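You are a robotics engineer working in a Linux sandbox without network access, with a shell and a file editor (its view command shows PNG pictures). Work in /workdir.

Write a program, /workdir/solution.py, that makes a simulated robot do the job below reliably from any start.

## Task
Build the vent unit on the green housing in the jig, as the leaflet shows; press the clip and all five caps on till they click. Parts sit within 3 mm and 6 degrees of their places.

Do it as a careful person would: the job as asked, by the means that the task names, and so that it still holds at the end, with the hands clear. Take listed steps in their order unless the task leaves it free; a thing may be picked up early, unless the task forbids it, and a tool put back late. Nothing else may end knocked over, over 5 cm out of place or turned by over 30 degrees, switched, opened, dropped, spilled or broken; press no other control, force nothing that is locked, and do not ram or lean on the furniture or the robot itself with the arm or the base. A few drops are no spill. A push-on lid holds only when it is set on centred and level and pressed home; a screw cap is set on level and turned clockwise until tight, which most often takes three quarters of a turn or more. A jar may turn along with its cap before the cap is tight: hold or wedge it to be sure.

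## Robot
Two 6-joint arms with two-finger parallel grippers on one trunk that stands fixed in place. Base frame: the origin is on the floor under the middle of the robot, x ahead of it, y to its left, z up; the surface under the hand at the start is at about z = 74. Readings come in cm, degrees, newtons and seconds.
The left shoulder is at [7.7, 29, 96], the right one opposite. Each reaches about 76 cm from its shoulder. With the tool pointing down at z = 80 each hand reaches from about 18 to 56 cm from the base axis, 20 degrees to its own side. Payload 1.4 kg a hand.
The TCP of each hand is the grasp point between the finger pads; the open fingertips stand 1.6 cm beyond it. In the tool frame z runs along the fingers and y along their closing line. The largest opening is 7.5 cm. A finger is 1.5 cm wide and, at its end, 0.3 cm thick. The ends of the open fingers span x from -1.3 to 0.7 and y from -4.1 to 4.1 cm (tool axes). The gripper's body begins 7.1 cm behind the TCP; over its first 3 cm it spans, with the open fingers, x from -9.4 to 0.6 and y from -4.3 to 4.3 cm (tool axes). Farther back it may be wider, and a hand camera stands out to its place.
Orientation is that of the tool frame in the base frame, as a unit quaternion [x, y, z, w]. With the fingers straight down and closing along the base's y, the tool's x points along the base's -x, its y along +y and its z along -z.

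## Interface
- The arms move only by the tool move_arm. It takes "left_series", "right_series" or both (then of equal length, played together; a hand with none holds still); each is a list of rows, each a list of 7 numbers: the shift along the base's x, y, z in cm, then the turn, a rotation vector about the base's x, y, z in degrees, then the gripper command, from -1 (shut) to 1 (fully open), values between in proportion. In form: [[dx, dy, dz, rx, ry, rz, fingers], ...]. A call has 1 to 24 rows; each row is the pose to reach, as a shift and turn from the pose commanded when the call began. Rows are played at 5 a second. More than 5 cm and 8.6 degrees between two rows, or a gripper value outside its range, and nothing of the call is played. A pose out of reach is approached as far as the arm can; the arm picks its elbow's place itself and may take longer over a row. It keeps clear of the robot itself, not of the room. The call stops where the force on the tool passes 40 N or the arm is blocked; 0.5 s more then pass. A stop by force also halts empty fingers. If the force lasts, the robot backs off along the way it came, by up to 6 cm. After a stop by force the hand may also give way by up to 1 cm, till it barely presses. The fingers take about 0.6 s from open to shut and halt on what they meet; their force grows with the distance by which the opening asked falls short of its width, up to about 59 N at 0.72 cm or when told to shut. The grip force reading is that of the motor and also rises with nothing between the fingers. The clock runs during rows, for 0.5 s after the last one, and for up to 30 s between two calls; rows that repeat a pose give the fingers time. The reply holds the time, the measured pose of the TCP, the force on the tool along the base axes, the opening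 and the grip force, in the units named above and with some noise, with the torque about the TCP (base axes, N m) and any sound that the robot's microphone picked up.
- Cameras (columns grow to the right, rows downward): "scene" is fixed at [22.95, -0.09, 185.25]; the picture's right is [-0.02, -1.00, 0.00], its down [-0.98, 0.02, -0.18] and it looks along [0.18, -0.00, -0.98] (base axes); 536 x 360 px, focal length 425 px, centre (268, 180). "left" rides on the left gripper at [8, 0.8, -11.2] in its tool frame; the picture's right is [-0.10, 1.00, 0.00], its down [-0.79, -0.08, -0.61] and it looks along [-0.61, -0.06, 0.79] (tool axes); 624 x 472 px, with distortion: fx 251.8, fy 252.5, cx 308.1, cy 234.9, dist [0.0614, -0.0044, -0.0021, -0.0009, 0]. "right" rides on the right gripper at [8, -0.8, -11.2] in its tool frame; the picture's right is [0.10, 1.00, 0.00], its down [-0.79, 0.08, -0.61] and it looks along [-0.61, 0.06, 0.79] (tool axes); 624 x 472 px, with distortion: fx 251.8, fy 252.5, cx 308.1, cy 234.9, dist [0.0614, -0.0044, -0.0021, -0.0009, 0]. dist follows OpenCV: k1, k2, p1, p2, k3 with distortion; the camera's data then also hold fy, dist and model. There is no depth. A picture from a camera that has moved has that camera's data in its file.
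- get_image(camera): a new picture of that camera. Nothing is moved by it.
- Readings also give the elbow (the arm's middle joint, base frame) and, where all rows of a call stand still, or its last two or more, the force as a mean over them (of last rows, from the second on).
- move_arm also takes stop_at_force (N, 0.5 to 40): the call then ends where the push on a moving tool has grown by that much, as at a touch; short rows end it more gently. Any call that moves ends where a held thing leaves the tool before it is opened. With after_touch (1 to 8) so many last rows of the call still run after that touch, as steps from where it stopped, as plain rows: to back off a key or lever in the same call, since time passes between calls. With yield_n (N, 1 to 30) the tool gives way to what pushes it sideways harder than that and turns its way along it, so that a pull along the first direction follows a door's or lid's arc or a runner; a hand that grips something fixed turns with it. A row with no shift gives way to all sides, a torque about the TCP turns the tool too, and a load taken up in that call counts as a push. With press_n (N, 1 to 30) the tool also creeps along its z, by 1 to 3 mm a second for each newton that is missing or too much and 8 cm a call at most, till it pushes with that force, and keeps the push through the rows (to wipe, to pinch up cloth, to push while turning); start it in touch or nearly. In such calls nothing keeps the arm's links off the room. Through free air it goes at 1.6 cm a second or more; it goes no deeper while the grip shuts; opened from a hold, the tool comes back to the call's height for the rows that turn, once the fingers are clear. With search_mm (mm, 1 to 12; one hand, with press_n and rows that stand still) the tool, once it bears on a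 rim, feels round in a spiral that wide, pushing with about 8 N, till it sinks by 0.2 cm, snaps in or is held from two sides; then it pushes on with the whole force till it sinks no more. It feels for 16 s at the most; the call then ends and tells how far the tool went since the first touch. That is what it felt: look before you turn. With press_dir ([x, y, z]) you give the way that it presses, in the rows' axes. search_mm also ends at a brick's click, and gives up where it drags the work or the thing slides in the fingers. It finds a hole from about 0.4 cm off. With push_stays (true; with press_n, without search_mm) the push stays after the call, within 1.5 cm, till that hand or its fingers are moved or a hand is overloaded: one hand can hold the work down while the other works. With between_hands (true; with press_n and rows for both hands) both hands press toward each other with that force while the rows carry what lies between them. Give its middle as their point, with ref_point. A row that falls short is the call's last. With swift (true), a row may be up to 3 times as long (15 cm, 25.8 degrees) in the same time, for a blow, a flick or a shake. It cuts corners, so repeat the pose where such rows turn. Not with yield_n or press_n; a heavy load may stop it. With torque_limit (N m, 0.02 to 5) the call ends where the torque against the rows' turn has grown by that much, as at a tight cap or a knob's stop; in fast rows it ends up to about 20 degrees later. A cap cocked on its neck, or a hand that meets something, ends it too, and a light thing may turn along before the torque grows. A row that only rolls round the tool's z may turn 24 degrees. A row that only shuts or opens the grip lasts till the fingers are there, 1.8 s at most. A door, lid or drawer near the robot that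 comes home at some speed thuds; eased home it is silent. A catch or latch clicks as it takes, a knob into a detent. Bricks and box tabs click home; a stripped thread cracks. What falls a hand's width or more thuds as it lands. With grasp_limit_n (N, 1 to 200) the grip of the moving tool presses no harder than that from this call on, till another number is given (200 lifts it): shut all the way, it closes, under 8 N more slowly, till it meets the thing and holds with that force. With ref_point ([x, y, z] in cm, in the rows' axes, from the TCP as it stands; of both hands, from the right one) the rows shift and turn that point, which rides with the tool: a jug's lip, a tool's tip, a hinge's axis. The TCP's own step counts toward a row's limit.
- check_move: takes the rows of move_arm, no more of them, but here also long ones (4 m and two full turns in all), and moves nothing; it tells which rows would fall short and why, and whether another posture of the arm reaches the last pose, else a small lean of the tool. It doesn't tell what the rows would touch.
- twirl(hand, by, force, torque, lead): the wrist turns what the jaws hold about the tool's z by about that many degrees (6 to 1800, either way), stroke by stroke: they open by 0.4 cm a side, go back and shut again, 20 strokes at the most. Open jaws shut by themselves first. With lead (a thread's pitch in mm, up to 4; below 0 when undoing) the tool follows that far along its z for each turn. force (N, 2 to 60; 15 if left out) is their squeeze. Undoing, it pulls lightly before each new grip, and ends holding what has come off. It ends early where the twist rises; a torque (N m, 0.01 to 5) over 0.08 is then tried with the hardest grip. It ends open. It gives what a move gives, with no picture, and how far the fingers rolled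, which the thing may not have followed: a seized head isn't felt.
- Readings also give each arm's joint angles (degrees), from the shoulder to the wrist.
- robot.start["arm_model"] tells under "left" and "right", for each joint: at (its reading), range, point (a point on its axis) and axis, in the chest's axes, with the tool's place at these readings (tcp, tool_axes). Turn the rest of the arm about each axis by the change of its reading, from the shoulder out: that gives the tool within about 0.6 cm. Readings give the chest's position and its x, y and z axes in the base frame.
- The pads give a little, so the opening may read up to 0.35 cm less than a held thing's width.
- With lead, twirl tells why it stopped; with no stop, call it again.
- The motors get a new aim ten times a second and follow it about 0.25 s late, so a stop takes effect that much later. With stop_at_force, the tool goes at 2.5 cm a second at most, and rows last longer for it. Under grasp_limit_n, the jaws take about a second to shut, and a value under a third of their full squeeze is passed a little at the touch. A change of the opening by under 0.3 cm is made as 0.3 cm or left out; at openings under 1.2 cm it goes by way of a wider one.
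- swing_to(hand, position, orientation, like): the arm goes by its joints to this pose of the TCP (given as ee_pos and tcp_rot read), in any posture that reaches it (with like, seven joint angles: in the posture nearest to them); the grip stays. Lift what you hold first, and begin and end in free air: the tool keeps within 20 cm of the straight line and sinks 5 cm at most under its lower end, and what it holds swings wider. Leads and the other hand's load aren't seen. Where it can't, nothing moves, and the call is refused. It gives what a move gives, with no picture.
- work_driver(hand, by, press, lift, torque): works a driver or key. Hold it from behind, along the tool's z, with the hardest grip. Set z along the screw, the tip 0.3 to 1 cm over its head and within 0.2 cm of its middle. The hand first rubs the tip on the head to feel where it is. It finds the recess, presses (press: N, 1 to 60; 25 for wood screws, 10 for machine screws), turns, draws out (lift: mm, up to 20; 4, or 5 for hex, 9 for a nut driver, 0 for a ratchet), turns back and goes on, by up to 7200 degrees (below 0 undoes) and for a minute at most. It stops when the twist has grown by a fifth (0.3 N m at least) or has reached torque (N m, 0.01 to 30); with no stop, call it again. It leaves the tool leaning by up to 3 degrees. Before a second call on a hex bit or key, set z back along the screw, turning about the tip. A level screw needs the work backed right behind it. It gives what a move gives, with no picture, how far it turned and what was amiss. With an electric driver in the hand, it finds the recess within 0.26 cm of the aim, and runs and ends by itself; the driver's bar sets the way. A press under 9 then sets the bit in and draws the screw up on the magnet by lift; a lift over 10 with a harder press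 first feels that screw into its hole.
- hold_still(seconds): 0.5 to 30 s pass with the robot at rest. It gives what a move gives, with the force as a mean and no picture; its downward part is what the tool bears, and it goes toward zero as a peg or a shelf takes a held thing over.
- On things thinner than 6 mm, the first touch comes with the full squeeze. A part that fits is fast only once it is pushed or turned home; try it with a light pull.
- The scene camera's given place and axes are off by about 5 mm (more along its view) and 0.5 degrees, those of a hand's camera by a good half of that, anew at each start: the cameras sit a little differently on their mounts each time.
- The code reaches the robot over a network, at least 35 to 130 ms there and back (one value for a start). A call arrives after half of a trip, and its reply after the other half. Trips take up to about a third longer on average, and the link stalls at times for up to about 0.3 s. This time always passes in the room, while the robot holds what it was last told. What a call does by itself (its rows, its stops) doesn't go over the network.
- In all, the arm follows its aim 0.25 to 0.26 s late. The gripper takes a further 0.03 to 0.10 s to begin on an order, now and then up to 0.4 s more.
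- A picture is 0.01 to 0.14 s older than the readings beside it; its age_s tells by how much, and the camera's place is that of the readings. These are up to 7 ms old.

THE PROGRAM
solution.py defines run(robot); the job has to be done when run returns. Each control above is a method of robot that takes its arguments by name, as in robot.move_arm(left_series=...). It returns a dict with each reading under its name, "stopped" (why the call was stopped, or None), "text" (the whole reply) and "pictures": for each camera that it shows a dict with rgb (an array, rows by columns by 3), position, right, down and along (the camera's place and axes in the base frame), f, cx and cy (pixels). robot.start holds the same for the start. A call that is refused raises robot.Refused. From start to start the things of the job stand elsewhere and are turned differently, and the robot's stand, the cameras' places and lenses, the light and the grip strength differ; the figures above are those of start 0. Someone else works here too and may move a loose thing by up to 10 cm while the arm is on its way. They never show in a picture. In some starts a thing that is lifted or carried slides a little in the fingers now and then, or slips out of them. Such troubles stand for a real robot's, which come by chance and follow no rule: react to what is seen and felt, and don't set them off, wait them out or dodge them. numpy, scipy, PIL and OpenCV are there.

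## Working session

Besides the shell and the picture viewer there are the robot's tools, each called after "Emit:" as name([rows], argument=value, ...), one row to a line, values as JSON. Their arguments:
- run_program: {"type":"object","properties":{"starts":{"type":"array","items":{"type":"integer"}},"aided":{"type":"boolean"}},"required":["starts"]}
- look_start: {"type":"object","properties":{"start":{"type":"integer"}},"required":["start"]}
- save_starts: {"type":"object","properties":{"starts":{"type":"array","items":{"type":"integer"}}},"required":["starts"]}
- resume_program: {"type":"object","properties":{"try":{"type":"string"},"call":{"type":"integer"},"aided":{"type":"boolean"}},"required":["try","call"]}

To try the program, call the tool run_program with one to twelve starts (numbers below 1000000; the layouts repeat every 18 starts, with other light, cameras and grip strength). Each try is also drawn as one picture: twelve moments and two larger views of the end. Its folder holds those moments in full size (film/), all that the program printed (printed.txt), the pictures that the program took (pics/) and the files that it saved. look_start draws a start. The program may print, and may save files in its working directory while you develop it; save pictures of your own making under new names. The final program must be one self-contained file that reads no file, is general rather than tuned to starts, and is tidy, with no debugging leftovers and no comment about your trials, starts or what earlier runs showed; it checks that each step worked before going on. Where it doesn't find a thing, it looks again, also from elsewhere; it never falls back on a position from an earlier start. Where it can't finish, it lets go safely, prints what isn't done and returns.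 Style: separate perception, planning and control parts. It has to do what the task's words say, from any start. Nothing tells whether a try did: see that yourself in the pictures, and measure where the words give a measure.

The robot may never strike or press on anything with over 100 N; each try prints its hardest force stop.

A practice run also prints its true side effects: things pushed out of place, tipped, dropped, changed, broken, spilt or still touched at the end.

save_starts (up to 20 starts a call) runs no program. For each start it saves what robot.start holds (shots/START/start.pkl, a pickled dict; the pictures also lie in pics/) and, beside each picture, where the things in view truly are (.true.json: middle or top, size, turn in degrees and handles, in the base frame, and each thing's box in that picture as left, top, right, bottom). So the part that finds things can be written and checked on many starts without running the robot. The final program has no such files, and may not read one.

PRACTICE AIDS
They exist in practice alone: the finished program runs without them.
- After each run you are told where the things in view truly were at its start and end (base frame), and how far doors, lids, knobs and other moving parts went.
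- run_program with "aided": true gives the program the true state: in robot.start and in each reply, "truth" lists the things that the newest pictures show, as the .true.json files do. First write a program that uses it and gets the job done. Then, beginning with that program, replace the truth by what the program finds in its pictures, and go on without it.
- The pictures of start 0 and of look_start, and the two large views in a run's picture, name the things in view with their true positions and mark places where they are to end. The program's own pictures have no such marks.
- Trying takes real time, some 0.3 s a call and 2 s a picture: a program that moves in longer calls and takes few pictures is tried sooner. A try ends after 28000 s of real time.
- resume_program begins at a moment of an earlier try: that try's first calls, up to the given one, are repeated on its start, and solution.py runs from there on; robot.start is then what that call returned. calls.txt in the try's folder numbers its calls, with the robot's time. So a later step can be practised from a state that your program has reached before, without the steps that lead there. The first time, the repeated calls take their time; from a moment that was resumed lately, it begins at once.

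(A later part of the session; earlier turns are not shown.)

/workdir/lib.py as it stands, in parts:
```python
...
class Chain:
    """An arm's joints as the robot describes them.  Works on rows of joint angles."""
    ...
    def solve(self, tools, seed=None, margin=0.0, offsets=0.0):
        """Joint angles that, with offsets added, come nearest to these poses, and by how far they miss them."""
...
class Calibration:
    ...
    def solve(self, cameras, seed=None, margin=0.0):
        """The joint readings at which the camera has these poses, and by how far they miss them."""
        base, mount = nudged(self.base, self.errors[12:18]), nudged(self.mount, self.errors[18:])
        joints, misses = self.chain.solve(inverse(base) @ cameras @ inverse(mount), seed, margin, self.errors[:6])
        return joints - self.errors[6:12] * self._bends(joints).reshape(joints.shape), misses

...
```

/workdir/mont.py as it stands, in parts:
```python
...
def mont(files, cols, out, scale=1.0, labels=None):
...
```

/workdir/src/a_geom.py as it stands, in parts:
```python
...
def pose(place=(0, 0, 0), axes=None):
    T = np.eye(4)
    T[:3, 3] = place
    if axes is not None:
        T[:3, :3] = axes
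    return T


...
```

```bash
cd /workdir; cat src/c_wfind.py; cat build.py dv.py mont.py
```

```text
# ======================================================================================
# Perception: finding the things
# ======================================================================================

CELL = 0.4
GRID = np.stack(np.meshgrid(np.arange(-45, 90, CELL), np.arange(-75, 70, CELL), indexing="ij"), -1)
ROUGH = information_of(0.6, 0.6, 0.15, 0.3, 0.3, 4)


def ring(inner, outer):
    return lambda x, y: (np.maximum(abs(x), abs(y)) >= inner) & (np.maximum(abs(x), abs(y)) < outer)


# How the larger things look from above: for each of their colours, its height and where it lies.
JIG_MARKS = ((GREEN, 1.5, ring(0, 6.3)), (METAL, 0.8, ring(8.2, 9.2)), (TABLE, 0, ring(10.2, 11.4)))
COVER_MARKS = ((GREEN, 0.3, ring(0, 6.7)), (TABLE, 0, ring(7.4, 8.6)))
RACK_MARKS = ((BLUE, RACK_TOP + FILTER.height, lambda x, y: (abs(x) < 4.2) & (abs(abs(abs(y) - 4.5) - 2.25) < 0.3)),
              (SLATE, RACK_TOP, lambda x, y: (abs(x) < 3.5) & (abs(y) < 8.8)),
              (TABLE, 0, lambda x, y: (abs(x) < 6) & (abs(y) < 11) & ((abs(x) > 4.8) | (abs(y) > 9.6))))


class View:
    """A picture, its camera's pose, and the hand that is in front of it (in the camera's axes)."""

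    def __init__(self, picture, camera, hand):
        self.picture, self.camera, self.hand = picture, camera, hand

    @cached_property
    def free(self):
        return ~self.picture.hidden_by(self.hand)

    def around(self, things):
        return self.hand + seen_from(self.camera, things + [(TABLE_TOP, np.eye(4))])

    def fit(self, shape, place, prior, others, reach):
        """Fits one thing, starting from place."""
        seen = inverse(self.camera) @ place
        fit = fit_edges(self.picture, seen, [(shape, seen)], self.around(others), prior, reach)
        return fit._replace(pose=self.camera @ fit.pose)

    def pixels_of(self, points):
        """Where points lie in the picture, and whether they are in plain view there."""
        seen = apply(inverse(self.camera), points)
        pixels = self.picture.lens.project(seen)
        shown = self.picture.lens.shows(pixels, 2) & (seen[..., 2] > 0.4 * np.linalg.norm(seen, axis=-1))
        column, row = np.moveaxis(np.where(shown[..., None], pixels.round(), 0).astype(int), -1, 0)
        return (row, column), shown & self.free[row, column]

    def from_above(self, stuff, height):
        """For each cell of the grid at this height: 1 where it shows the stuff, -1 where not, 0 if unseen."""
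        pixels, shown = self.pixels_of(np.dstack([GRID, np.full(GRID.shape[:2], height)]))
        return ((2 * self.picture.map_of(stuff)[pixels] - 1) * shown).astype(np.float32)

    def point_at(self, pixel, height):
        ray = self.camera[:3, :3] @ self.picture.lens.rays(pixel)
        return self.camera[:3, 3] + ray * (height - self.camera[2, 3]) / min(ray[2], -0.05)

    def share_of(self, stuff, shape, place):
        """The share of a thing's visible area that has this stuff's colour; None if it is out of sight."""
        seen = inverse(self.camera) @ place
        corners = self.picture.lens.project(apply(seen, list(itertools.product(*zip(shape.low, shape.high)))))
        pixels = np.stack(np.meshgrid(*np.linspace(corners.min(0), corners.max(0), 24).T), -1).reshape(-1, 2)
        pixels = pixels[self.picture.lens.shows(pixels)]
        _, met, _, index = cast([(shape, seen)] + self.hand, np.zeros(3), self.picture.lens.rays(pixels))
        pixels = pixels[(index == 0) & (met == stuff)]
        if len(pixels) < 12 or seen[2, 3] < 2:
            return None
        return float(self.picture.likeness(self.picture.colours(pixels), stuff).mean())


def match_marks(view, marks, period, table=0.0):
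    """The flat pose at which marks agree best with a view, and how well (up to 1)."""
    maps = [view.from_above(stuff, table + height) for stuff, height, _ in marks]
    cells = CELL * np.stack(np.mgrid[-40:41, -40:41], -1)
    best = (None, -1.0)
    for yaw in np.arange(-period / 2, period / 2, 5.0):
        x, y = np.moveaxis(cells @ turn([0, 0, yaw])[:2, :2], -1, 0)
        scores = sum(cv2.filter2D(seen, -1, inside(x, y) / inside(x, y).sum(), borderType=cv2.BORDER_CONSTANT)
                     for seen, (_, _, inside) in zip(maps, marks)) / len(marks)
        if scores.max() > best[1]:
            best = (flat_pose(np.r_[GRID.reshape(-1, 2)[scores.argmax()], table], yaw), float(scores.max()))
    return best


def level(place, height):
    return flat_pose([place[0, 3], place[1, 3], height], yaw_of(place))


def find_by_marks(view, marks, period, things_at, others):
    """Finds a larger thing; things_at gives its shapes for a pose.  Returns its pose and support, or None."""
    if view.picture.map_of(marks[0][0]).sum() < 150:
        return None
    place, score = match_marks(view, marks, period)
    if score < 0.3:
        return None
    seen = inverse(view.camera) @ place
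    fit = fit_edges(view.picture, seen, things_at(seen), view.around(others), ROUGH, 8)
    return (level(view.camera @ fit.pose, 0), fit.support) if fit.support > 0.5 and len(fit.edges.points) > 80 else None


def filter_places(rack):
    return [rack @ pose([0, y, RACK_TOP]) for y in RACK_SLOTS]


def find_rack(view, bench):
    def things_at(rack):
        return [(RACK, rack)] + [(FILTER.shape, place) for place in filter_places(rack)]

    return find_by_marks(view, RACK_MARKS, 180, things_at, bench.unit_things())


def find_cover(view, bench):
    found = find_by_marks(view, COVER_MARKS, 90, lambda place: [(COVER.shape, place)], bench.unit_things())
    return [Part(COVER, *found)] if found and np.abs(found[0][:2, 3]).max() > PLATE else []


def find_round(view, kind, bench):
    """Round parts of a kind that stand on the table: blobs of its colour and size whose outline fits."""
    mask = ((view.picture.map_of(kind.stuff) > 0.4) & view.free).astype(np.uint8)
    mask = cv2.morphologyEx(mask, cv2.MORPH_OPEN, np.ones((2, 2), np.uint8))
    _, _, sizes, middles = cv2.connectedComponentsWithStats(mask)
    fixed, found = bench.unit_things() + ([] if bench.rack is None else [(RACK, bench.rack)]), []
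    for area, middle in zip(sizes[1:, cv2.CC_STAT_AREA], middles[1:]):
        point = view.point_at(middle, min(kind.height / 2, 0.8))
        distance = np.linalg.norm(point - view.camera[:3, 3])
        usual = np.pi * (kind.radius * view.picture.lens.focal[0] / distance) ** 2
        if not 0.25 < area / usual < 3.5 or usual < 30 or np.abs(point[:2]).max() < PLATE + 0.4:
            continue
        fit = view.fit(kind.shape, pose([point[0], point[1], 0]), ROUGH, fixed, 8 if kind is FAN else 5)
        share = view.share_of(kind.stuff, kind.shape, fit.pose) or 0
        if fit.support > 0.6 and share > 0.4 and len(fit.edges.points) > 15:
            found.append(Part(kind, pose([*fit.pose[:2, 3], 0]), fit.support * share * min(usual / 100, 1.5)))
    return found


def find_parts(view, kind, bench):
    if kind is COVER:
        return find_cover(view, bench)
    if kind is not FILTER:
        return find_round(view, kind, bench)
    places = [] if bench.rack is None else filter_places(bench.rack)
    return [Part(FILTER, place, 1.0) for place in places if (view.share_of(BLUE, FILTER.shape, place) or 0) > 0.3]


def gap_between(a, b):
    return np.linalg.norm(a[:2, 3] - b[:2, 3])


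def merge_sightings(sightings, known):
    """The likeliest parts among sightings from several views, as many as are lacking beside the known ones."""
    groups = []
    for seen in sorted(sightings, key=lambda part: -part.score):
        same = [group for group in groups if group.kind is seen.kind and gap_between(group.pose, seen.pose) < 1.2]
        if same:
            same[0].score += seen.score
        else:
            groups.append(Part(seen.kind, seen.pose, seen.score))
    chosen = list(known)
    for group in sorted(groups, key=lambda part: -part.score):
        taken = any(gap_between(group.pose, part.pose) < (4 if part.kind is FAN else 1.2) for part in chosen)
        if not taken and sum(part.kind is group.kind for part in chosen) < group.kind.count:
            chosen.append(group)
    return chosen[len(known):]


def find_walls(views):
    """Points on the front of what stands up white from the table, such as the leaflet."""
    white, table = (sum(view.from_above(stuff, 0) > 0.3 for view in views) for stuff in (WHITE, TABLE))
    blocked = ((white > 1) & (table == 0) & (np.abs(GRID).max(-1) > PLATE + 5)).astype(np.uint8)
    blocked = cv2.morphologyEx(blocked, cv2.MORPH_OPEN, np.ones((7, 7), np.uint8))
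    depth = CELL * cv2.distanceTransform(cv2.dilate(blocked, np.ones((3, 3), np.uint8)), cv2.DIST_L2, 3)[::3, ::3]
    near = (depth > 0) & (depth < 6)
    return np.c_[GRID[::3, ::3][near], 4 * depth[near]]


def find_mount(picture, mount, opening):
    """The camera's true pose on the tool, from how it sees the fingers."""
    tool, prior = inverse(mount), information_of(0.25, 0.25, 0.3, 0.2, 0.2, 0.2)
    starts = [np.r_[shift, 0, 0, 0] for shift in [np.zeros(3), *(0.35 * np.eye(3)), *(-0.35 * np.eye(3))]]
    fits = [fit_edges(picture, tool, [(hand_shape(opening), tool)], [], prior, 8, start) for start in starts]
    best = max(fits, key=lambda fit: fit.support)
    return inverse(best.pose), best.support


import glob,sys
def text(): return ''.join(open(f).read() for f in sorted(glob.glob('/workdir/src/*.py')))
def lib(): open('/workdir/lib.py','w').write(text())
if __name__=='__main__':
    lib()
    if len(sys.argv)>1:
        t=text().rstrip()+'\n'
        for f in sys.argv[1:]:
            if f!='final': t+='\n\n'+open(f).read()
        open('/workdir/solution.py','w').write(t)
import build; build.lib()
from lib import *
from mont import *
import pickle,time
np.set_printoptions(precision=2,suppress=True,linewidth=170)
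def draw(pic,edges_list,s=3,crop=True,pad=25,found=False):
    im=gam(np.ascontiguousarray(pic.rgb[...,::-1]).astype(np.uint8)); im=cv2.resize(im,None,fx=s,fy=s,interpolation=cv2.INTER_CUBIC); A=[]
    for e in edges_list:
        if not len(e.points): continue
        uv=pic.lens.project(e.points); m=e.misses(np.eye(4)); A.append(uv)
        for p,w,r in zip(e.pixels if found else uv,e.weights,m):
            c=(0,255,255) if w>.2 and abs(r)<.6 else (0,0,255) if w>.2 else (255,0,255)
            cv2.circle(im,tuple(int(v) for v in np.round(((p+.5)*s-.5)*8)),8,c,-1,cv2.LINE_AA,3)
    if crop and A:
        A=np.vstack(A); lo=np.maximum(A.min(0)-pad,0).astype(int)*s; hi=(A.max(0)+pad).astype(int)*s; im=im[lo[1]:hi[1],lo[0]:hi[0]]
    return cv2.rotate(im,cv2.ROTATE_180)
def nominal_mount(start,h):
    ch=Chain(start,h); return inverse(ch.forward(ch.home))@Picture(start['pictures'][h]).given
import cv2, numpy as np, sys
def mont(files, cols, out, scale=1.0, labels=None):
    ims=[cv2.imread(f) if isinstance(f,str) else f for f in files]
    ims=[cv2.resize(i,None,fx=scale,fy=scale,interpolation=cv2.INTER_AREA if scale<1 else cv2.INTER_CUBIC) for i in ims]
    h=max(i.shape[0] for i in ims); w=max(i.shape[1] for i in ims)
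    rows=(len(ims)+cols-1)//cols
    M=np.zeros((rows*h,cols*w,3),np.uint8)
    for k,i in enumerate(ims):
        r,c=divmod(k,cols); M[r*h:r*h+i.shape[0],c*w:c*w+i.shape[1]]=i
        cv2.putText(M,str(labels[k] if labels else k),(c*w+4,r*h+16),0,0.55,(0,255,255),1)
    cv2.imwrite(out,M)
def up(rgb): return cv2.rotate(np.ascontiguousarray(rgb[...,::-1]),cv2.ROTATE_180)
def zoom(im,x0,y0,x1,y1,s): return cv2.resize(im[y0:y1,x0:x1],None,fx=s,fy=s,interpolation=cv2.INTER_CUBIC)
def gam(im,g=0.8,k=1.2): return np.clip(255*(im/255.)**g*k,0,255).astype(np.uint8)
def grid(im,x0,y0,x1,y1,s,step=20):
    z=zoom(im,x0,y0,x1,y1,s).copy()
    for x in range(-(-x0//step)*step,x1,step):
        X=int((x-x0+.5)*s); cv2.line(z,(X,0),(X,8),(0,255,255),1); cv2.putText(z,str(x),(X-12,20),0,0.4,(0,255,255),1)
    for y in range(-(-y0//step)*step,y1,step):
        Y=int((y-y0+.5)*s); cv2.line(z,(0,Y),(8,Y),(0,255,255),1); cv2.putText(z,str(y),(10,Y+4),0,0.4,(0,255,255),1)
    return z
```

```bash
cd /workdir; ls start0/pics shots/0 shots/0/pics runs runs/005_start1 | head -80; cat t3.py; cat x_fric2.py; cat exlib.py | head -120
```

```text
runs:
002_start1
003_start0
004_start0
004_start1
005_start1
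006_start0
007_start0
008_start0

runs/005_start1:
calls.txt
film
film.png
log.pkl
pics
printed.txt
solution.py

shots/0:
pics
start.pkl

shots/0/pics:
000_left.json
000_left.png
000_left.true.json
000_right.json
000_right.png
000_right.true.json
000_scene.json
000_scene.png
000_scene.true.json

start0/pics:
000_left.json
000_left.png
000_right.json
000_right.png
000_scene.json
000_scene.png
from dv import *
out={}
for run,H in(('004_start1',[41.8,15.3,74]),('004_start0',[51.8,5.3,74])):
    L=pickle.load(open(f'runs/{run}/log.pkl','rb'))
    for h in('left','right'):
        ch=Chain(L['start'],h); M=nominal_mount(L['start'],h); print(run,h,M[:3,3],Rotation.from_matrix(M[:3,:3]).as_euler('ZXY',degrees=True))
        cal=Calibration(ch,inverse(flat_pose(np.array(H)+[1,-.7,0],1.5)),M); n=0
        for l in L['log']:
            if l['cam']!=h: continue
            t0=time.time(); pic=Picture(l['pictures'][h]); q=ch.solve(pic.given@inverse(M))[0]; cam=cal.camera(q)
            things=seen_from(cam,[(JIG,np.eye(4))]); hand=[(hand_shape(7.5),inverse(M))]
            st=rough_turn(pic,things,hand,10 if n==0 else 5) if n<4 else np.zeros(6); t1=time.time()
            f=fit_edges(pic,np.eye(4),things,hand+seen_from(cam,[(TABLE_TOP,np.eye(4))]),information_of(1.5,1.5,1.5,4,4,4),11 if n<4 else 5,st); t2=time.time()
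            new=cam@inverse(f.pose)
            if f.support>.5: cal.learn(q,new,f.information); n+=1
            print(n,'sup %.2f'%f.support,step_between(cam,new),'tcp',(new@inverse(M)-cam@inverse(M))[:3,3],'%.2f %.2f %.2f'%(t1-t0,t2-t1,time.time()-t2))
        print(cal.errors); out[run,h]=cal.errors,cal.base,cal.mount
pickle.dump(out,open('cal.pkl','wb'))
import pickle
def ori(yaw,lean): return Rotation.from_euler('ZY',[yaw,-lean],degrees=True).as_matrix()@np.diag([-1.,1,-1])
def run(robot):
    out=[]
    for h,P,yaw,lean in(('left',[50,15,92],-20,25),('right',[50,-12,92],30,25)):
        ch=Chain(robot.start,h)
        rd=lambda r:pose(r[h+'_ee_pos'],Rotation.from_quat(r[h+'_tcp_rot']).as_matrix())
        st=dict(cmd=rd(robot.start))
        def play(Ts,tag,**kw):
            c=st['cmd']; rows=[[*map(float,T[:3,3]-c[:3,3]),*map(float,turn_of(T[:3,:3]@c[:3,:3].T)),1.] for T in Ts]
            r=robot.move_arm(**{h+'_series':rows},**kw); st['cmd']=Ts[-1]
            out.append((h,tag,ch.solve(Ts[-1])[0],ch.solve(rd(r))[0],r)); return r
        def goq(q0,q1,tag,n=None):
            n=n or int(np.ceil(np.abs(q1-q0).max()/3)); return play(list(ch.forward(np.linspace(q0,q1,n+1)[1:])),tag)
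        def wait(t):
            r=robot.hold_still(seconds=t); out.append((h,'wait%g'%t,ch.solve(st['cmd'])[0],ch.solve(rd(r))[0],r))
        q0=ch.solve(st['cmd'])[0]; q,m=ch.solve(pose(P,ori(yaw,lean))); print(q,m,ch.straight)
        goq(q0,q,'go'); wait(.5); rng=np.random.default_rng(0)
        def pulse(A,tag,n=1):
            m=out[-1][3]; play(list(ch.forward(np.array([m]+[m+A]*n+[m]))),(tag,A,n))
        for j in range(5):
            for a in(.3,.45,.6,.75,.9,1.2):
                for s in(1,-1): pulse(np.eye(6)[j]*a*s*(.7 if j==0 else 1),'one')
        for k in range(30): pulse(rng.uniform(.3,1.1,6)*rng.choice([-1,1],6)*[.7,1,1,1,1,1],'all')
        goq(q,q0,'back',24)
    pickle.dump(out,open('log.pkl','wb'))
import numpy as np
from scipy.spatial.transform import Rotation as Rot
class Kin:
    def __init__(s, m, chest):
        s.idx=[0,1,3,4,5,6]
        s.at=np.array(m['at'])[s.idx]; s.rng=np.array(m['range'])[s.idx]
        s.pt=np.array(m['point'])[s.idx]+chest; s.ax=np.array(m['axis'])[s.idx]
        s.ax/=np.linalg.norm(s.ax,axis=1)[:,None]
        s.p=np.array(m['tcp'])+chest; s.R=Rot.from_matrix(np.array(m['tool_axes']).T).as_matrix()
    def fk(s,q,jac=False):
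        R=np.eye(3); t=np.zeros(3); A=[];P=[]
        for i in range(6):
            A.append(R@s.ax[i]); P.append(R@s.pt[i]+t)
            Ri=Rot.from_rotvec(s.ax[i]*np.radians(q[i]-s.at[i])).as_matrix()
            t=R@(s.pt[i]-Ri@s.pt[i])+t; R=R@Ri
        p=R@s.p+t; Rt=R@s.R
        if jac:
            A=np.array(A);P=np.array(P)
            return p,Rt,np.vstack([np.cross(A,p-P).T,A.T]),P
        return p,Rt
    def ik(s,p,R,q0=None,n=60):
        q=(s.at if q0 is None else np.array(q0)).copy()
        for _ in range(n):
            pp,RR,J,_p=s.fk(q,True)
            e=np.r_[p-pp,20*Rot.from_matrix(R@RR.T).as_rotvec()]
            if np.linalg.norm(e)<0.005: break
            J=J.copy();J[3:]*=20
            dq=np.degrees(J.T@np.linalg.solve(J@J.T+0.5*np.eye(6),e))
            dq*=min(1,20/np.abs(dq).max())
            q=np.clip(q+dq,s.rng[:,0],s.rng[:,1])
        return q,np.linalg.norm(e)
DOWN=np.diag([-1.,1,-1])
def ori(yaw,lean):
    return Rot.from_euler('ZY',[yaw,-lean],degrees=True).as_matrix()@DOWN
import pickle,time
class A:
    def __init__(s,robot,h):
        s.r=robot;s.h=h;s.last=robot.start
        s.K=Kin(robot.start['arm_model'][h],np.array(robot.start['chest position']))
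        s.sync(robot.start); s.g=1; s.base=np.array([6,30 if h=='left' else -30])
    def sync(s,r):
        s.p=np.array(r[s.h+'_ee_pos'],float); s.R=Rot.from_quat(r[s.h+'_tcp_rot']).as_matrix()
    def ok(s,p,R):
        q,e=s.K.ik(np.array(p,float),R); 
        return e<0.05 and q[2]>28 and np.all(q>s.K.rng[:,0]+3) and np.all(q<s.K.rng[:,1]-3)
    def az(s,p): return np.degrees(np.arctan2(p[1]-s.base[1],p[0]-s.base[0]))
    def go(s,p,R=None,g=None,step=4,hold=0,quiet=False,**kw):
        p=np.array(p,float); R=s.R if R is None else R
        if not s.ok(p,R): print('skip',s.h,p); return None
        if g is not None: s.g=g
        rv=Rot.from_matrix(R@s.R.T).as_rotvec(degrees=True); dp=p-s.p
        n=int(max(1,np.ceil(np.linalg.norm(dp)/step),np.ceil(np.linalg.norm(rv)/7)))
        rows=[[*(dp*k/n),*(rv*k/n),s.g] for k in range(1,n+1)]
        rows+=[rows[-1]]*hold
        rows=[[float(x) for x in r] for r in rows]
        r=s.r.move_arm(**{s.h+'_series':rows},**kw); s.p=p;s.R=R;s.last=r
        m=np.array(r[s.h+'_ee_pos']); Rm=Rot.from_quat(r[s.h+'_tcp_rot']).as_matrix()
        if not quiet: print(s.h,'t',r['t'],'cmd',p.round(2),'err',(m-p).round(2),Rot.from_matrix(Rm@R.T).as_rotvec(degrees=True).round(1),'F',r[s.h+'_contact_force'],r['stopped'])
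        if r['stopped']: s.sync(r)
        MOVES.append((s.h,p,R,r))
        return r
LOG=[];MOVES=[]
def snap(arm,name,cam=None):
    r=arm.r.get_image(camera=cam or arm.h); r['name']=name; r['cam']=cam or arm.h; r['read']=arm.last; LOG.append(r); return r
def dump(robot):
    pickle.dump(dict(log=LOG,moves=MOVES,start=robot.start),open('log.pkl','wb'))
```

View /workdir/start0/pics/000_scene.png

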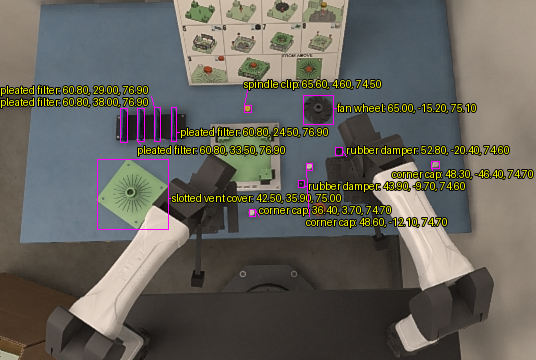

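```bash
cd /workdir; ls runs/005_start1/pics | head -8; ls runs/004_start0/pics | wc -l; python3 -c "
from mont import *
import glob
fs=sorted(glob.glob('runs/005_start1/pics/*.png'))
print(len(fs))
sel=[fs[i] for i in (0,1,2,18,24,32,43,46,50)] if len(fs)>50 else fs[:9]
mont([cv2.rotate(cv2.imread(f),cv2.ROTATE_180) if 'scene' not in f else cv2.imread(f) for f in sel],3,'v/m.png',0.8,[f.split('/')[-1] for f in sel])
"; cat shots/0/pics/000_scene.true.json | head -60; cat runs/008_start0/calls.txt | head -5
```

```text
000_left.json
000_left.png
000_right.json
000_right.png
000_scene.json
000_scene.png
005_left.json
005_left.png
94
53
{"time_s": 0.0, "things": [{"name": "brass bush", "centre": [35.5, 9.0, 75.2], "size": [2.0, 2.0, 2.5], "yaw": 87.0, "tilt": 0, "foot_top_z": [74.0, 76.5]}, {"name": "fan wheel", "centre": [65.0, -15.2, 75.1], "size": [8.4, 8.4, 2.2], "yaw": 89.0, "tilt": 0, "foot_top_z": [74.0, 76.2], "box": [303, 95, 333, 124]}, {"name": "pleated filter", "centre": [60.8, 38.0, 76.9], "size": [8.4, 0.5, 3.5], "yaw": 0.0, "tilt": 0, "foot_top_z": [75.2, 78.7], "box": [120, 108, 127, 142]}, {"name": "rubber damper", "centre": [52.8, -20.4, 74.6], "size": [1.8, 1.8, 1.2], "yaw": -59.0, "tilt": 0, "foot_top_z": [74.0, 75.2], "box": [335, 147, 342, 155]}, {"name": "pleated filter", "centre": [60.8, 33.5, 76.9], "size": [8.4, 0.5, 3.5], "yaw": 0.0, "tilt": 0, "foot_top_z": [75.2, 78.7], "box": [137, 108, 144, 141]}, {"name": "rubber damper", "centre": [43.9, -9.7, 74.6], "size": [1.8, 1.8, 1.2], "yaw": -68.0, "tilt": 0, "foot_top_z": [74.0, 75.2], "box": [298, 180, 304, 187]}, {"name": "pleated filter", "centre": [60.8, 29.0, 76.9], "size": [8.4, 0.5, 3.5], "yaw": 0.0, "tilt": 0, "foot_top_z": [75.2, 78.7], "box": [154, 107, 160, 141]}, {"name": "rubber damper",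 "centre": [38.4, -28.3, 74.6], "size": [1.8, 1.8, 1.2], "yaw": -94.0, "tilt": 0, "foot_top_z": [74.0, 75.2]}, {"name": "pleated filter", "centre": [60.8, 24.5, 76.9], "size": [8.4, 0.5, 3.5], "yaw": 0.0, "tilt": 0, "foot_top_z": [75.2, 78.7], "box": [171, 107, 176, 141]}, {"name": "rubber damper", "centre": [33.5, -29.6, 74.6], "size": [1.8, 1.8, 1.2], "yaw": 98.0, "tilt": 0, "foot_top_z": [74.0, 75.2]}, {"name": "slotted vent cover", "centre": [42.5, 35.9, 75.0], "size": [14.0, 14.0, 2.1], "yaw": -126.0, "tilt": 0, "foot_top_z": [74.0, 76.1], "box": [97, 159, 168, 229]}, {"name": "spindle clip", "centre": [65.6, 4.6, 74.5], "size": [1.8, 1.8, 1.0], "yaw": 120.0, "tilt": 0, "foot_top_z": [74.0, 74.9], "box": [244, 105, 251, 112]}, {"name": "corner cap", "centre": [36.4, 3.7, 74.7], "size": [1.6, 1.6, 1.4], "yaw": 148.0, "tilt": 0, "foot_top_z": [74.0, 75.4], "box": [249, 209, 255, 216]}, {"name": "corner cap", "centre": [48.3, -46.4, 74.7], "size": [1.6, 1.6, 1.4], "yaw": 6.0, "tilt": 0, "foot_top_z": [74.0, 75.4], "box": [431, 161, 439, 168]}, {"name": "corner cap", "centre": [47.6, -21.4, 74.7], "size": [1.6, 1.6, 1.4], "yaw": -20.0, "tilt": 0, "foot_top_z": [74.0, 75.4]}, {"name": "corner cap", "centre": [48.6, -12.1, 74.7], "size": [1.6, 1.6, 1.4], "yaw": 91.0, "tilt": 0, "foot_top_z": [74.0, 75.4], "box": [306, 163, 312, 170]}]}1 1.8 s move_arm
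2 3.9 s move_arm
3 4.0 s get_image
4 5.1 s move_arm
5 5.2 s get_image
```

View /workdir/v/m.png

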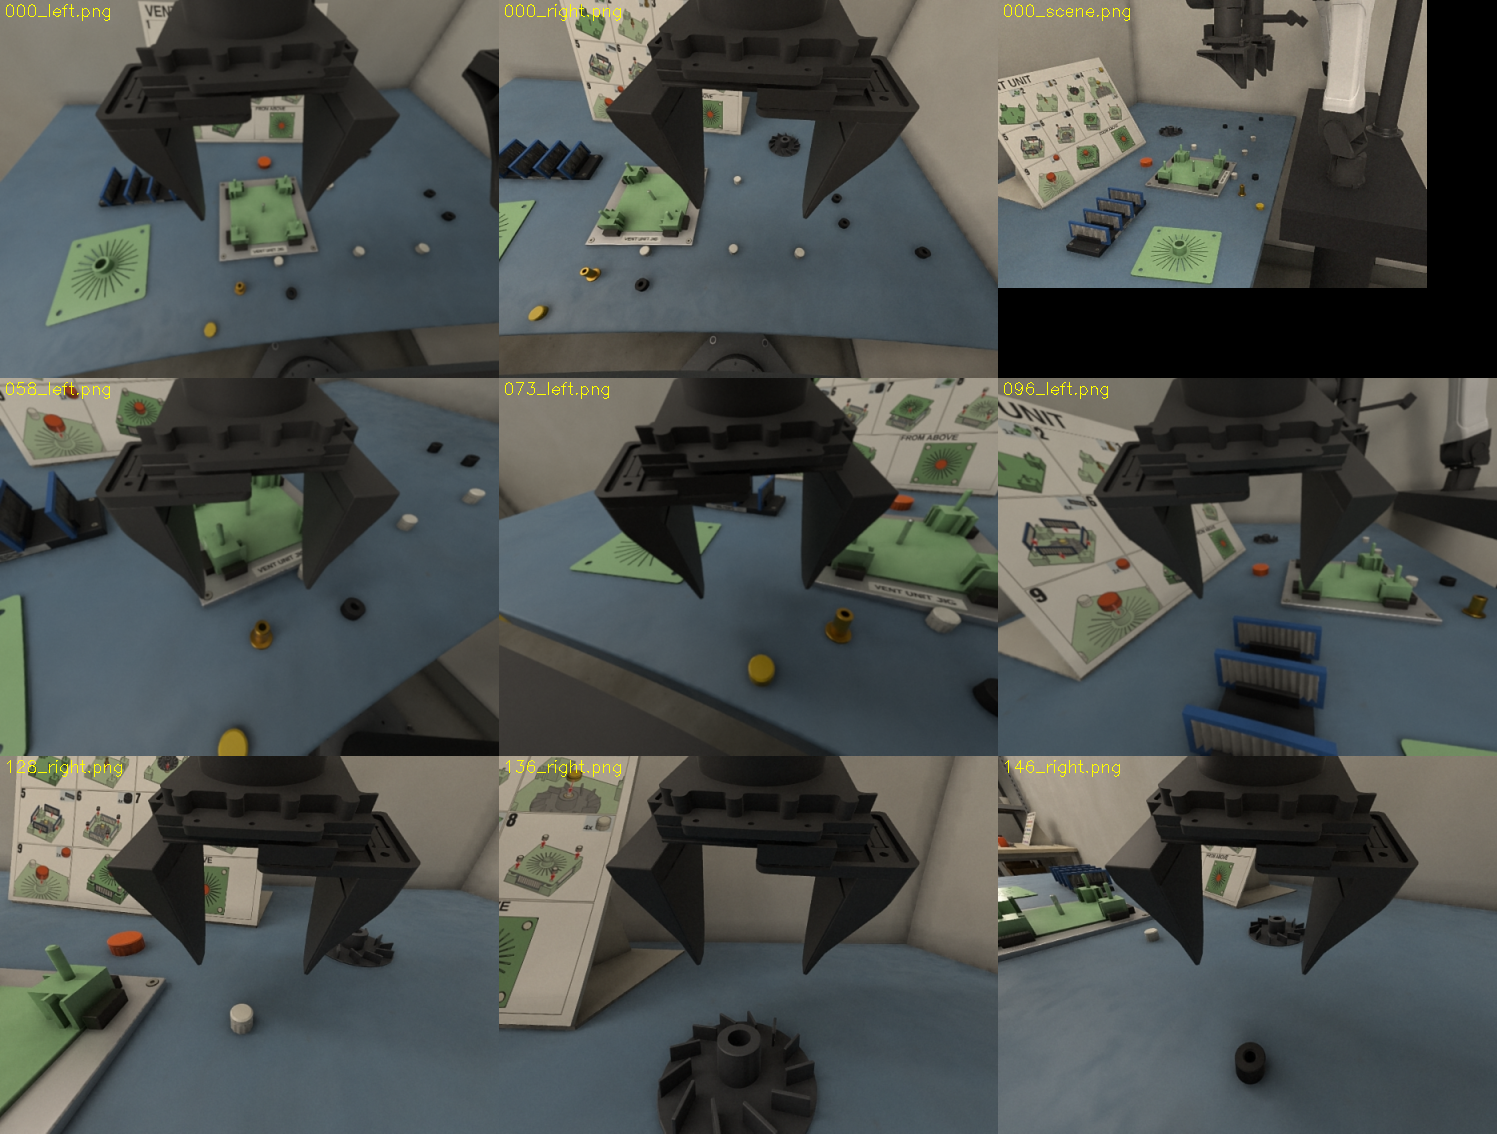

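```bash
cd /workdir; cat x_fric.py; python3 - <<'E'
from dv import *
for run in ('006_start0','007_start0','008_start0'):
    L=pickle.load(open(f'runs/{run}/log.pkl','rb'))
    print(run,len(L),sorted({str(l[1] if isinstance(l[1],str) else l[1][0]) for l in L}))
L=pickle.load(open('runs/008_start0/log.pkl','rb'))
for j in range(5):
    o=[]
    for a,b in zip(L,L[1:]):
        if not isinstance(b[1],str) and abs(b[1][1][j])>0:
            A=b[1][1][j]; o.append((abs(A),np.sign(A)*(b[3]-a[3])[j]))
    o=np.array(o); print('J',j+1,' '.join('%.2f:%.2f±%.2f'%(lo,o[m,1].mean(),o[m,1].std()) for lo in np.arange(.2,1.3,.15) for m in [(o[:,0]>=lo)&(o[:,0]<lo+.15)] if m.any()))
print(L[-1][4]['text'])
E
```

```text
import pickle
def ori(yaw,lean): return Rotation.from_euler('ZY',[yaw,-lean],degrees=True).as_matrix()@np.diag([-1.,1,-1])
def run(robot):
    out=[]
    for h,P,yaw,lean in(('left',[50,15,92],-20,25),('right',[50,-12,92],30,25)):
        ch=Chain(robot.start,h)
        rd=lambda r:pose(r[h+'_ee_pos'],Rotation.from_quat(r[h+'_tcp_rot']).as_matrix())
        st=dict(cmd=rd(robot.start))
        def play(Ts,tag,**kw):
            c=st['cmd']; rows=[[*map(float,T[:3,3]-c[:3,3]),*map(float,turn_of(T[:3,:3]@c[:3,:3].T)),1.] for T in Ts]
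            r=robot.move_arm(**{h+'_series':rows},**kw); st['cmd']=Ts[-1]
            out.append((h,tag,ch.solve(Ts[-1])[0],ch.solve(rd(r))[0],r)); return r
        def goq(q0,q1,tag,n=None):
            n=n or int(np.ceil(np.abs(q1-q0).max()/3)); return play(list(ch.forward(np.linspace(q0,q1,n+1)[1:])),tag)
        def wait(t):
            r=robot.hold_still(seconds=t); out.append((h,'wait%g'%t,ch.solve(st['cmd'])[0],ch.solve(rd(r))[0],r))
        q0=ch.solve(st['cmd'])[0]; q,m=ch.solve(pose(P,ori(yaw,lean))); print(q,m,ch.straight)
        goq(q0,q-2,'go'); goq(q-2,q,'up2',2); wait(.5); wait(1); wait(3)
        for s,n in((.1,8),(-.1,14),(.25,6),(-.25,6)):
            for k in range(n): goq(q,q+s,'step%g'%s,1); q=q+s
        wait(1); wait(3)
        for s in(1,-1,1.5,-1.5): goq(q,q+s,'jump%g'%s,1); q=q+s; wait(.5)
        for s in(1.5,-1.5): goq(q,q+s,'ramp%g'%s,6); q=q+s; wait(.5)
        if h=='left':
            for e in(34,28,24,20,17,15):
                q1=q.copy(); q1[1]+=(q[2]-e)*.55; q1[2]=e; q1[3]+=(q[2]-e)*.45
                c=st['cmd']; T=ch.forward(q1); rows=[[*map(float,T[:3,3]-c[:3,3]),*map(float,turn_of(T[:3,:3]@c[:3,:3].T)),1.]]
                print(e,T[:3,3],robot.check_move(left_series=rows)['text'][:300])
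                r=goq(q,q1,'elbow%g'%e); q=q1; print(r['left_joint angles'],r['stopped'],r['text'][:120])
            r=play([shifted(st['cmd'],[2,0,0])],'beyond'); print(r['text'],[k for k in r])
            st['cmd']=rd(r); q=ch.solve(st['cmd'])[0]
            goq(q,q0+[0,0,0,0,0,0],'back',24)
    pickle.dump(out,open('log.pkl','wb'))
006_start0 114 ['back', 'beyond', 'elbow15', 'elbow17', 'elbow20', 'elbow24', 'elbow28', 'elbow34', 'go', 'jump-1', 'jump-1.5', 'jump1', 'jump1.5', 'ramp-1.5', 'ramp1.5', 'step-0.1', 'step-0.25', 'step0.1', 'step0.25', 'up2', 'wait0.5', 'wait1', 'wait3']
007_start0 186 ['all', 'back', 'go', 'one', 'wait0.5']
008_start0 3 ['o', 't']Traceback (most recent call last):
  File "<stdin>", line 8, in <module>
KeyError: slice(1, None, None)
```

```bash
cd /workdir; python3 - <<'E'
from dv import *
L=pickle.load(open('runs/007_start0/log.pkl','rb'))
for j in range(5):
    o=[]
    for a,b in zip(L,L[1:]):
        if not isinstance(b[1],str) and abs(b[1][1][j])>0:
            A=b[1][1][j]; o.append((abs(A),np.sign(A)*(b[3]-a[3])[j]))
    o=np.array(o); print('J',j+1,' '.join('%.2f:%.2f±%.2f'%(lo,o[m,1].mean(),o[m,1].std()) for lo in np.arange(.2,1.3,.15) for m in [(o[:,0]>=lo)&(o[:,0]<lo+.15)] if m.any()))
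print(L[-1][4]['text']); print(list(L[-1][4]))
L=pickle.load(open('runs/006_start0/log.pkl','rb'))
for a,b in zip(L,L[1:]):
    if b[1][:4] in('jump','ramp','up2','go','back'): print(b[0],b[1],'lag',b[2]-b[3])
L=pickle.load(open('runs/004_start0/log.pkl','rb')); 
chs={h:Chain(L['start'],h) for h in('left','right')}; prev={}
o=[]
for h,p,R,r in L['moves']:
    ch=chs[h]; qa=ch.solve(pose(p,R))[0]; qm=ch.solve(pose(r[h+'_ee_pos'],Rotation.from_quat(r[h+'_tcp_rot']).as_matrix()))[0]
    if h in prev: o.append(np.where(abs(qa-prev[h])>3,(qa-qm)*np.sign(qa-prev[h]),np.nan))
    prev[h]=qa
print(np.nanmean(o,0),np.nanstd(o,0))
E
```

```text
J 1 0.20:-0.00±0.08 0.35:-0.00±0.09 0.50:0.02±0.06 0.65:0.07±0.09 0.80:0.16±0.04
J 2 0.20:0.00±0.04 0.35:0.03±0.09 0.50:0.06±0.08 0.65:0.13±0.15 0.80:0.17±0.17 0.95:0.18±0.13 1.10:0.27±0.08
J 3 0.20:0.00±0.16 0.35:0.05±0.23 0.50:0.09±0.08 0.65:0.14±0.24 0.80:0.02±0.21 0.95:0.16±0.41 1.10:0.02±0.19
J 4 0.20:0.07±0.11 0.35:0.14±0.17 0.50:0.07±0.26 0.65:0.30±0.23 0.80:0.21±0.20 0.95:0.17±0.24 1.10:0.35±0.13
J 5 0.20:0.08±0.11 0.35:0.07±0.13 0.50:0.07±0.16 0.65:0.10±0.13 0.80:0.17±0.11 0.95:0.11±0.20 1.10:0.15±0.16
t: 226.5
left_ee_pos: [30.61, 12.87, 96.92]
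left_tcp_rot: [0.004, 1.0, 0.002, -0.003]
left_contact_force: [-0.1, -0.2, 0.6]
left_moment: [-0.02, -0.02, -0.03]
left_gripper_width: 7.49
left_gripper_force: 0.0
left_joint angles: [30.6, 14.6, 0.0, 90.6, 75.2, 90.0, 30.2]
left_elbow: [13.41, 25.61, 121.59]
right_ee_pos: [34.86, -18.77, 96.57]
right_tcp_rot: [-0.004, 1.0, 0.0, 0.001]
right_contact_force: [1.8, 1.0, 0.2]
right_moment: [0.02, -0.03, 0.04]
right_gripper_width: 7.49
right_gripper_force: 0.0
right_joint angles: [18.7, 17.3, 0.0, 87.8, 74.8, 90.1, 18.3]
right_elbow: [15.29, -26.8, 121.2]
right joints allow a turn about the tool's z of: [100.0, -140.0]
chest position: [-0.01, 0.0, 96.01]
chest axes: [[1.0, 0.0, 0.0], [0.0, 1.0, 0.0], [0.0, 0.0, 1.0]]
['stopped', 'text', 't', 'left_ee_pos', 'left_tcp_rot', 'left_contact_force', 'left_moment', 'left_gripper_width', 'left_gripper_force', 'left_joint angles', 'left_elbow', 'right_ee_pos', 'right_tcp_rot', 'right_contact_force', 'right_moment', 'right_gripper_width', 'right_gripper_force', 'right_joint angles', 'right_elbow', "right joints allow a turn about the tool's z of", 'chest position', 'chest axes', 'truth', 'pictures']
left up2 lag [0.24 0.6  0.02 0.21 0.3  0.37]
left jump1 lag [ 0.15  0.39  0.4   0.24 -0.01  0.06]
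left jump-1 lag [-0.08 -0.61 -0.07 -0.59  0.09 -0.04]
left jump1.5 lag [0.27 0.34 0.51 0.14 0.39 0.39]
left jump-1.5 lag [-0.18 -0.18 -0.44  0.15 -0.09 -0.2 ]
left ramp1.5 lag [0.19 0.47 0.01 0.24 0.3  0.42]
left ramp-1.5 lag [-0.04 -0.33 -0.38 -0.11  0.05  0.03]
left back lag [ 0.17 -0.    0.13  0.11 -0.28  0.4 ]
right go lag [ 0.11  0.26 -0.31 -0.32 -0.25  0.  ]
right up2 lag [ 0.05  0.43  0.05  0.47  0.02 -0.  ]
right jump1 lag [ 0.35  0.46 -0.23  0.36  0.15  0.06]
right jump-1 lag [-0.39 -0.3  -0.31 -0.13 -0.26 -0.3 ]
right jump1.5 lag [ 0.15  0.48  0.57 -0.05  0.09  0.17]
right jump-1.5 lag [-0.3  -0.62 -0.31 -0.4  -0.16 -0.23]
right ramp1.5 lag [0.02 0.31 0.29 0.29 0.13 0.4 ]
right ramp-1.5 lag [-0.26 -0.77  0.47 -0.71 -0.45 -0.37]
[0.13 0.38 0.27 0.29 0.27 0.28] [0.11 0.42 0.78 0.5  0.14 0.21]
```

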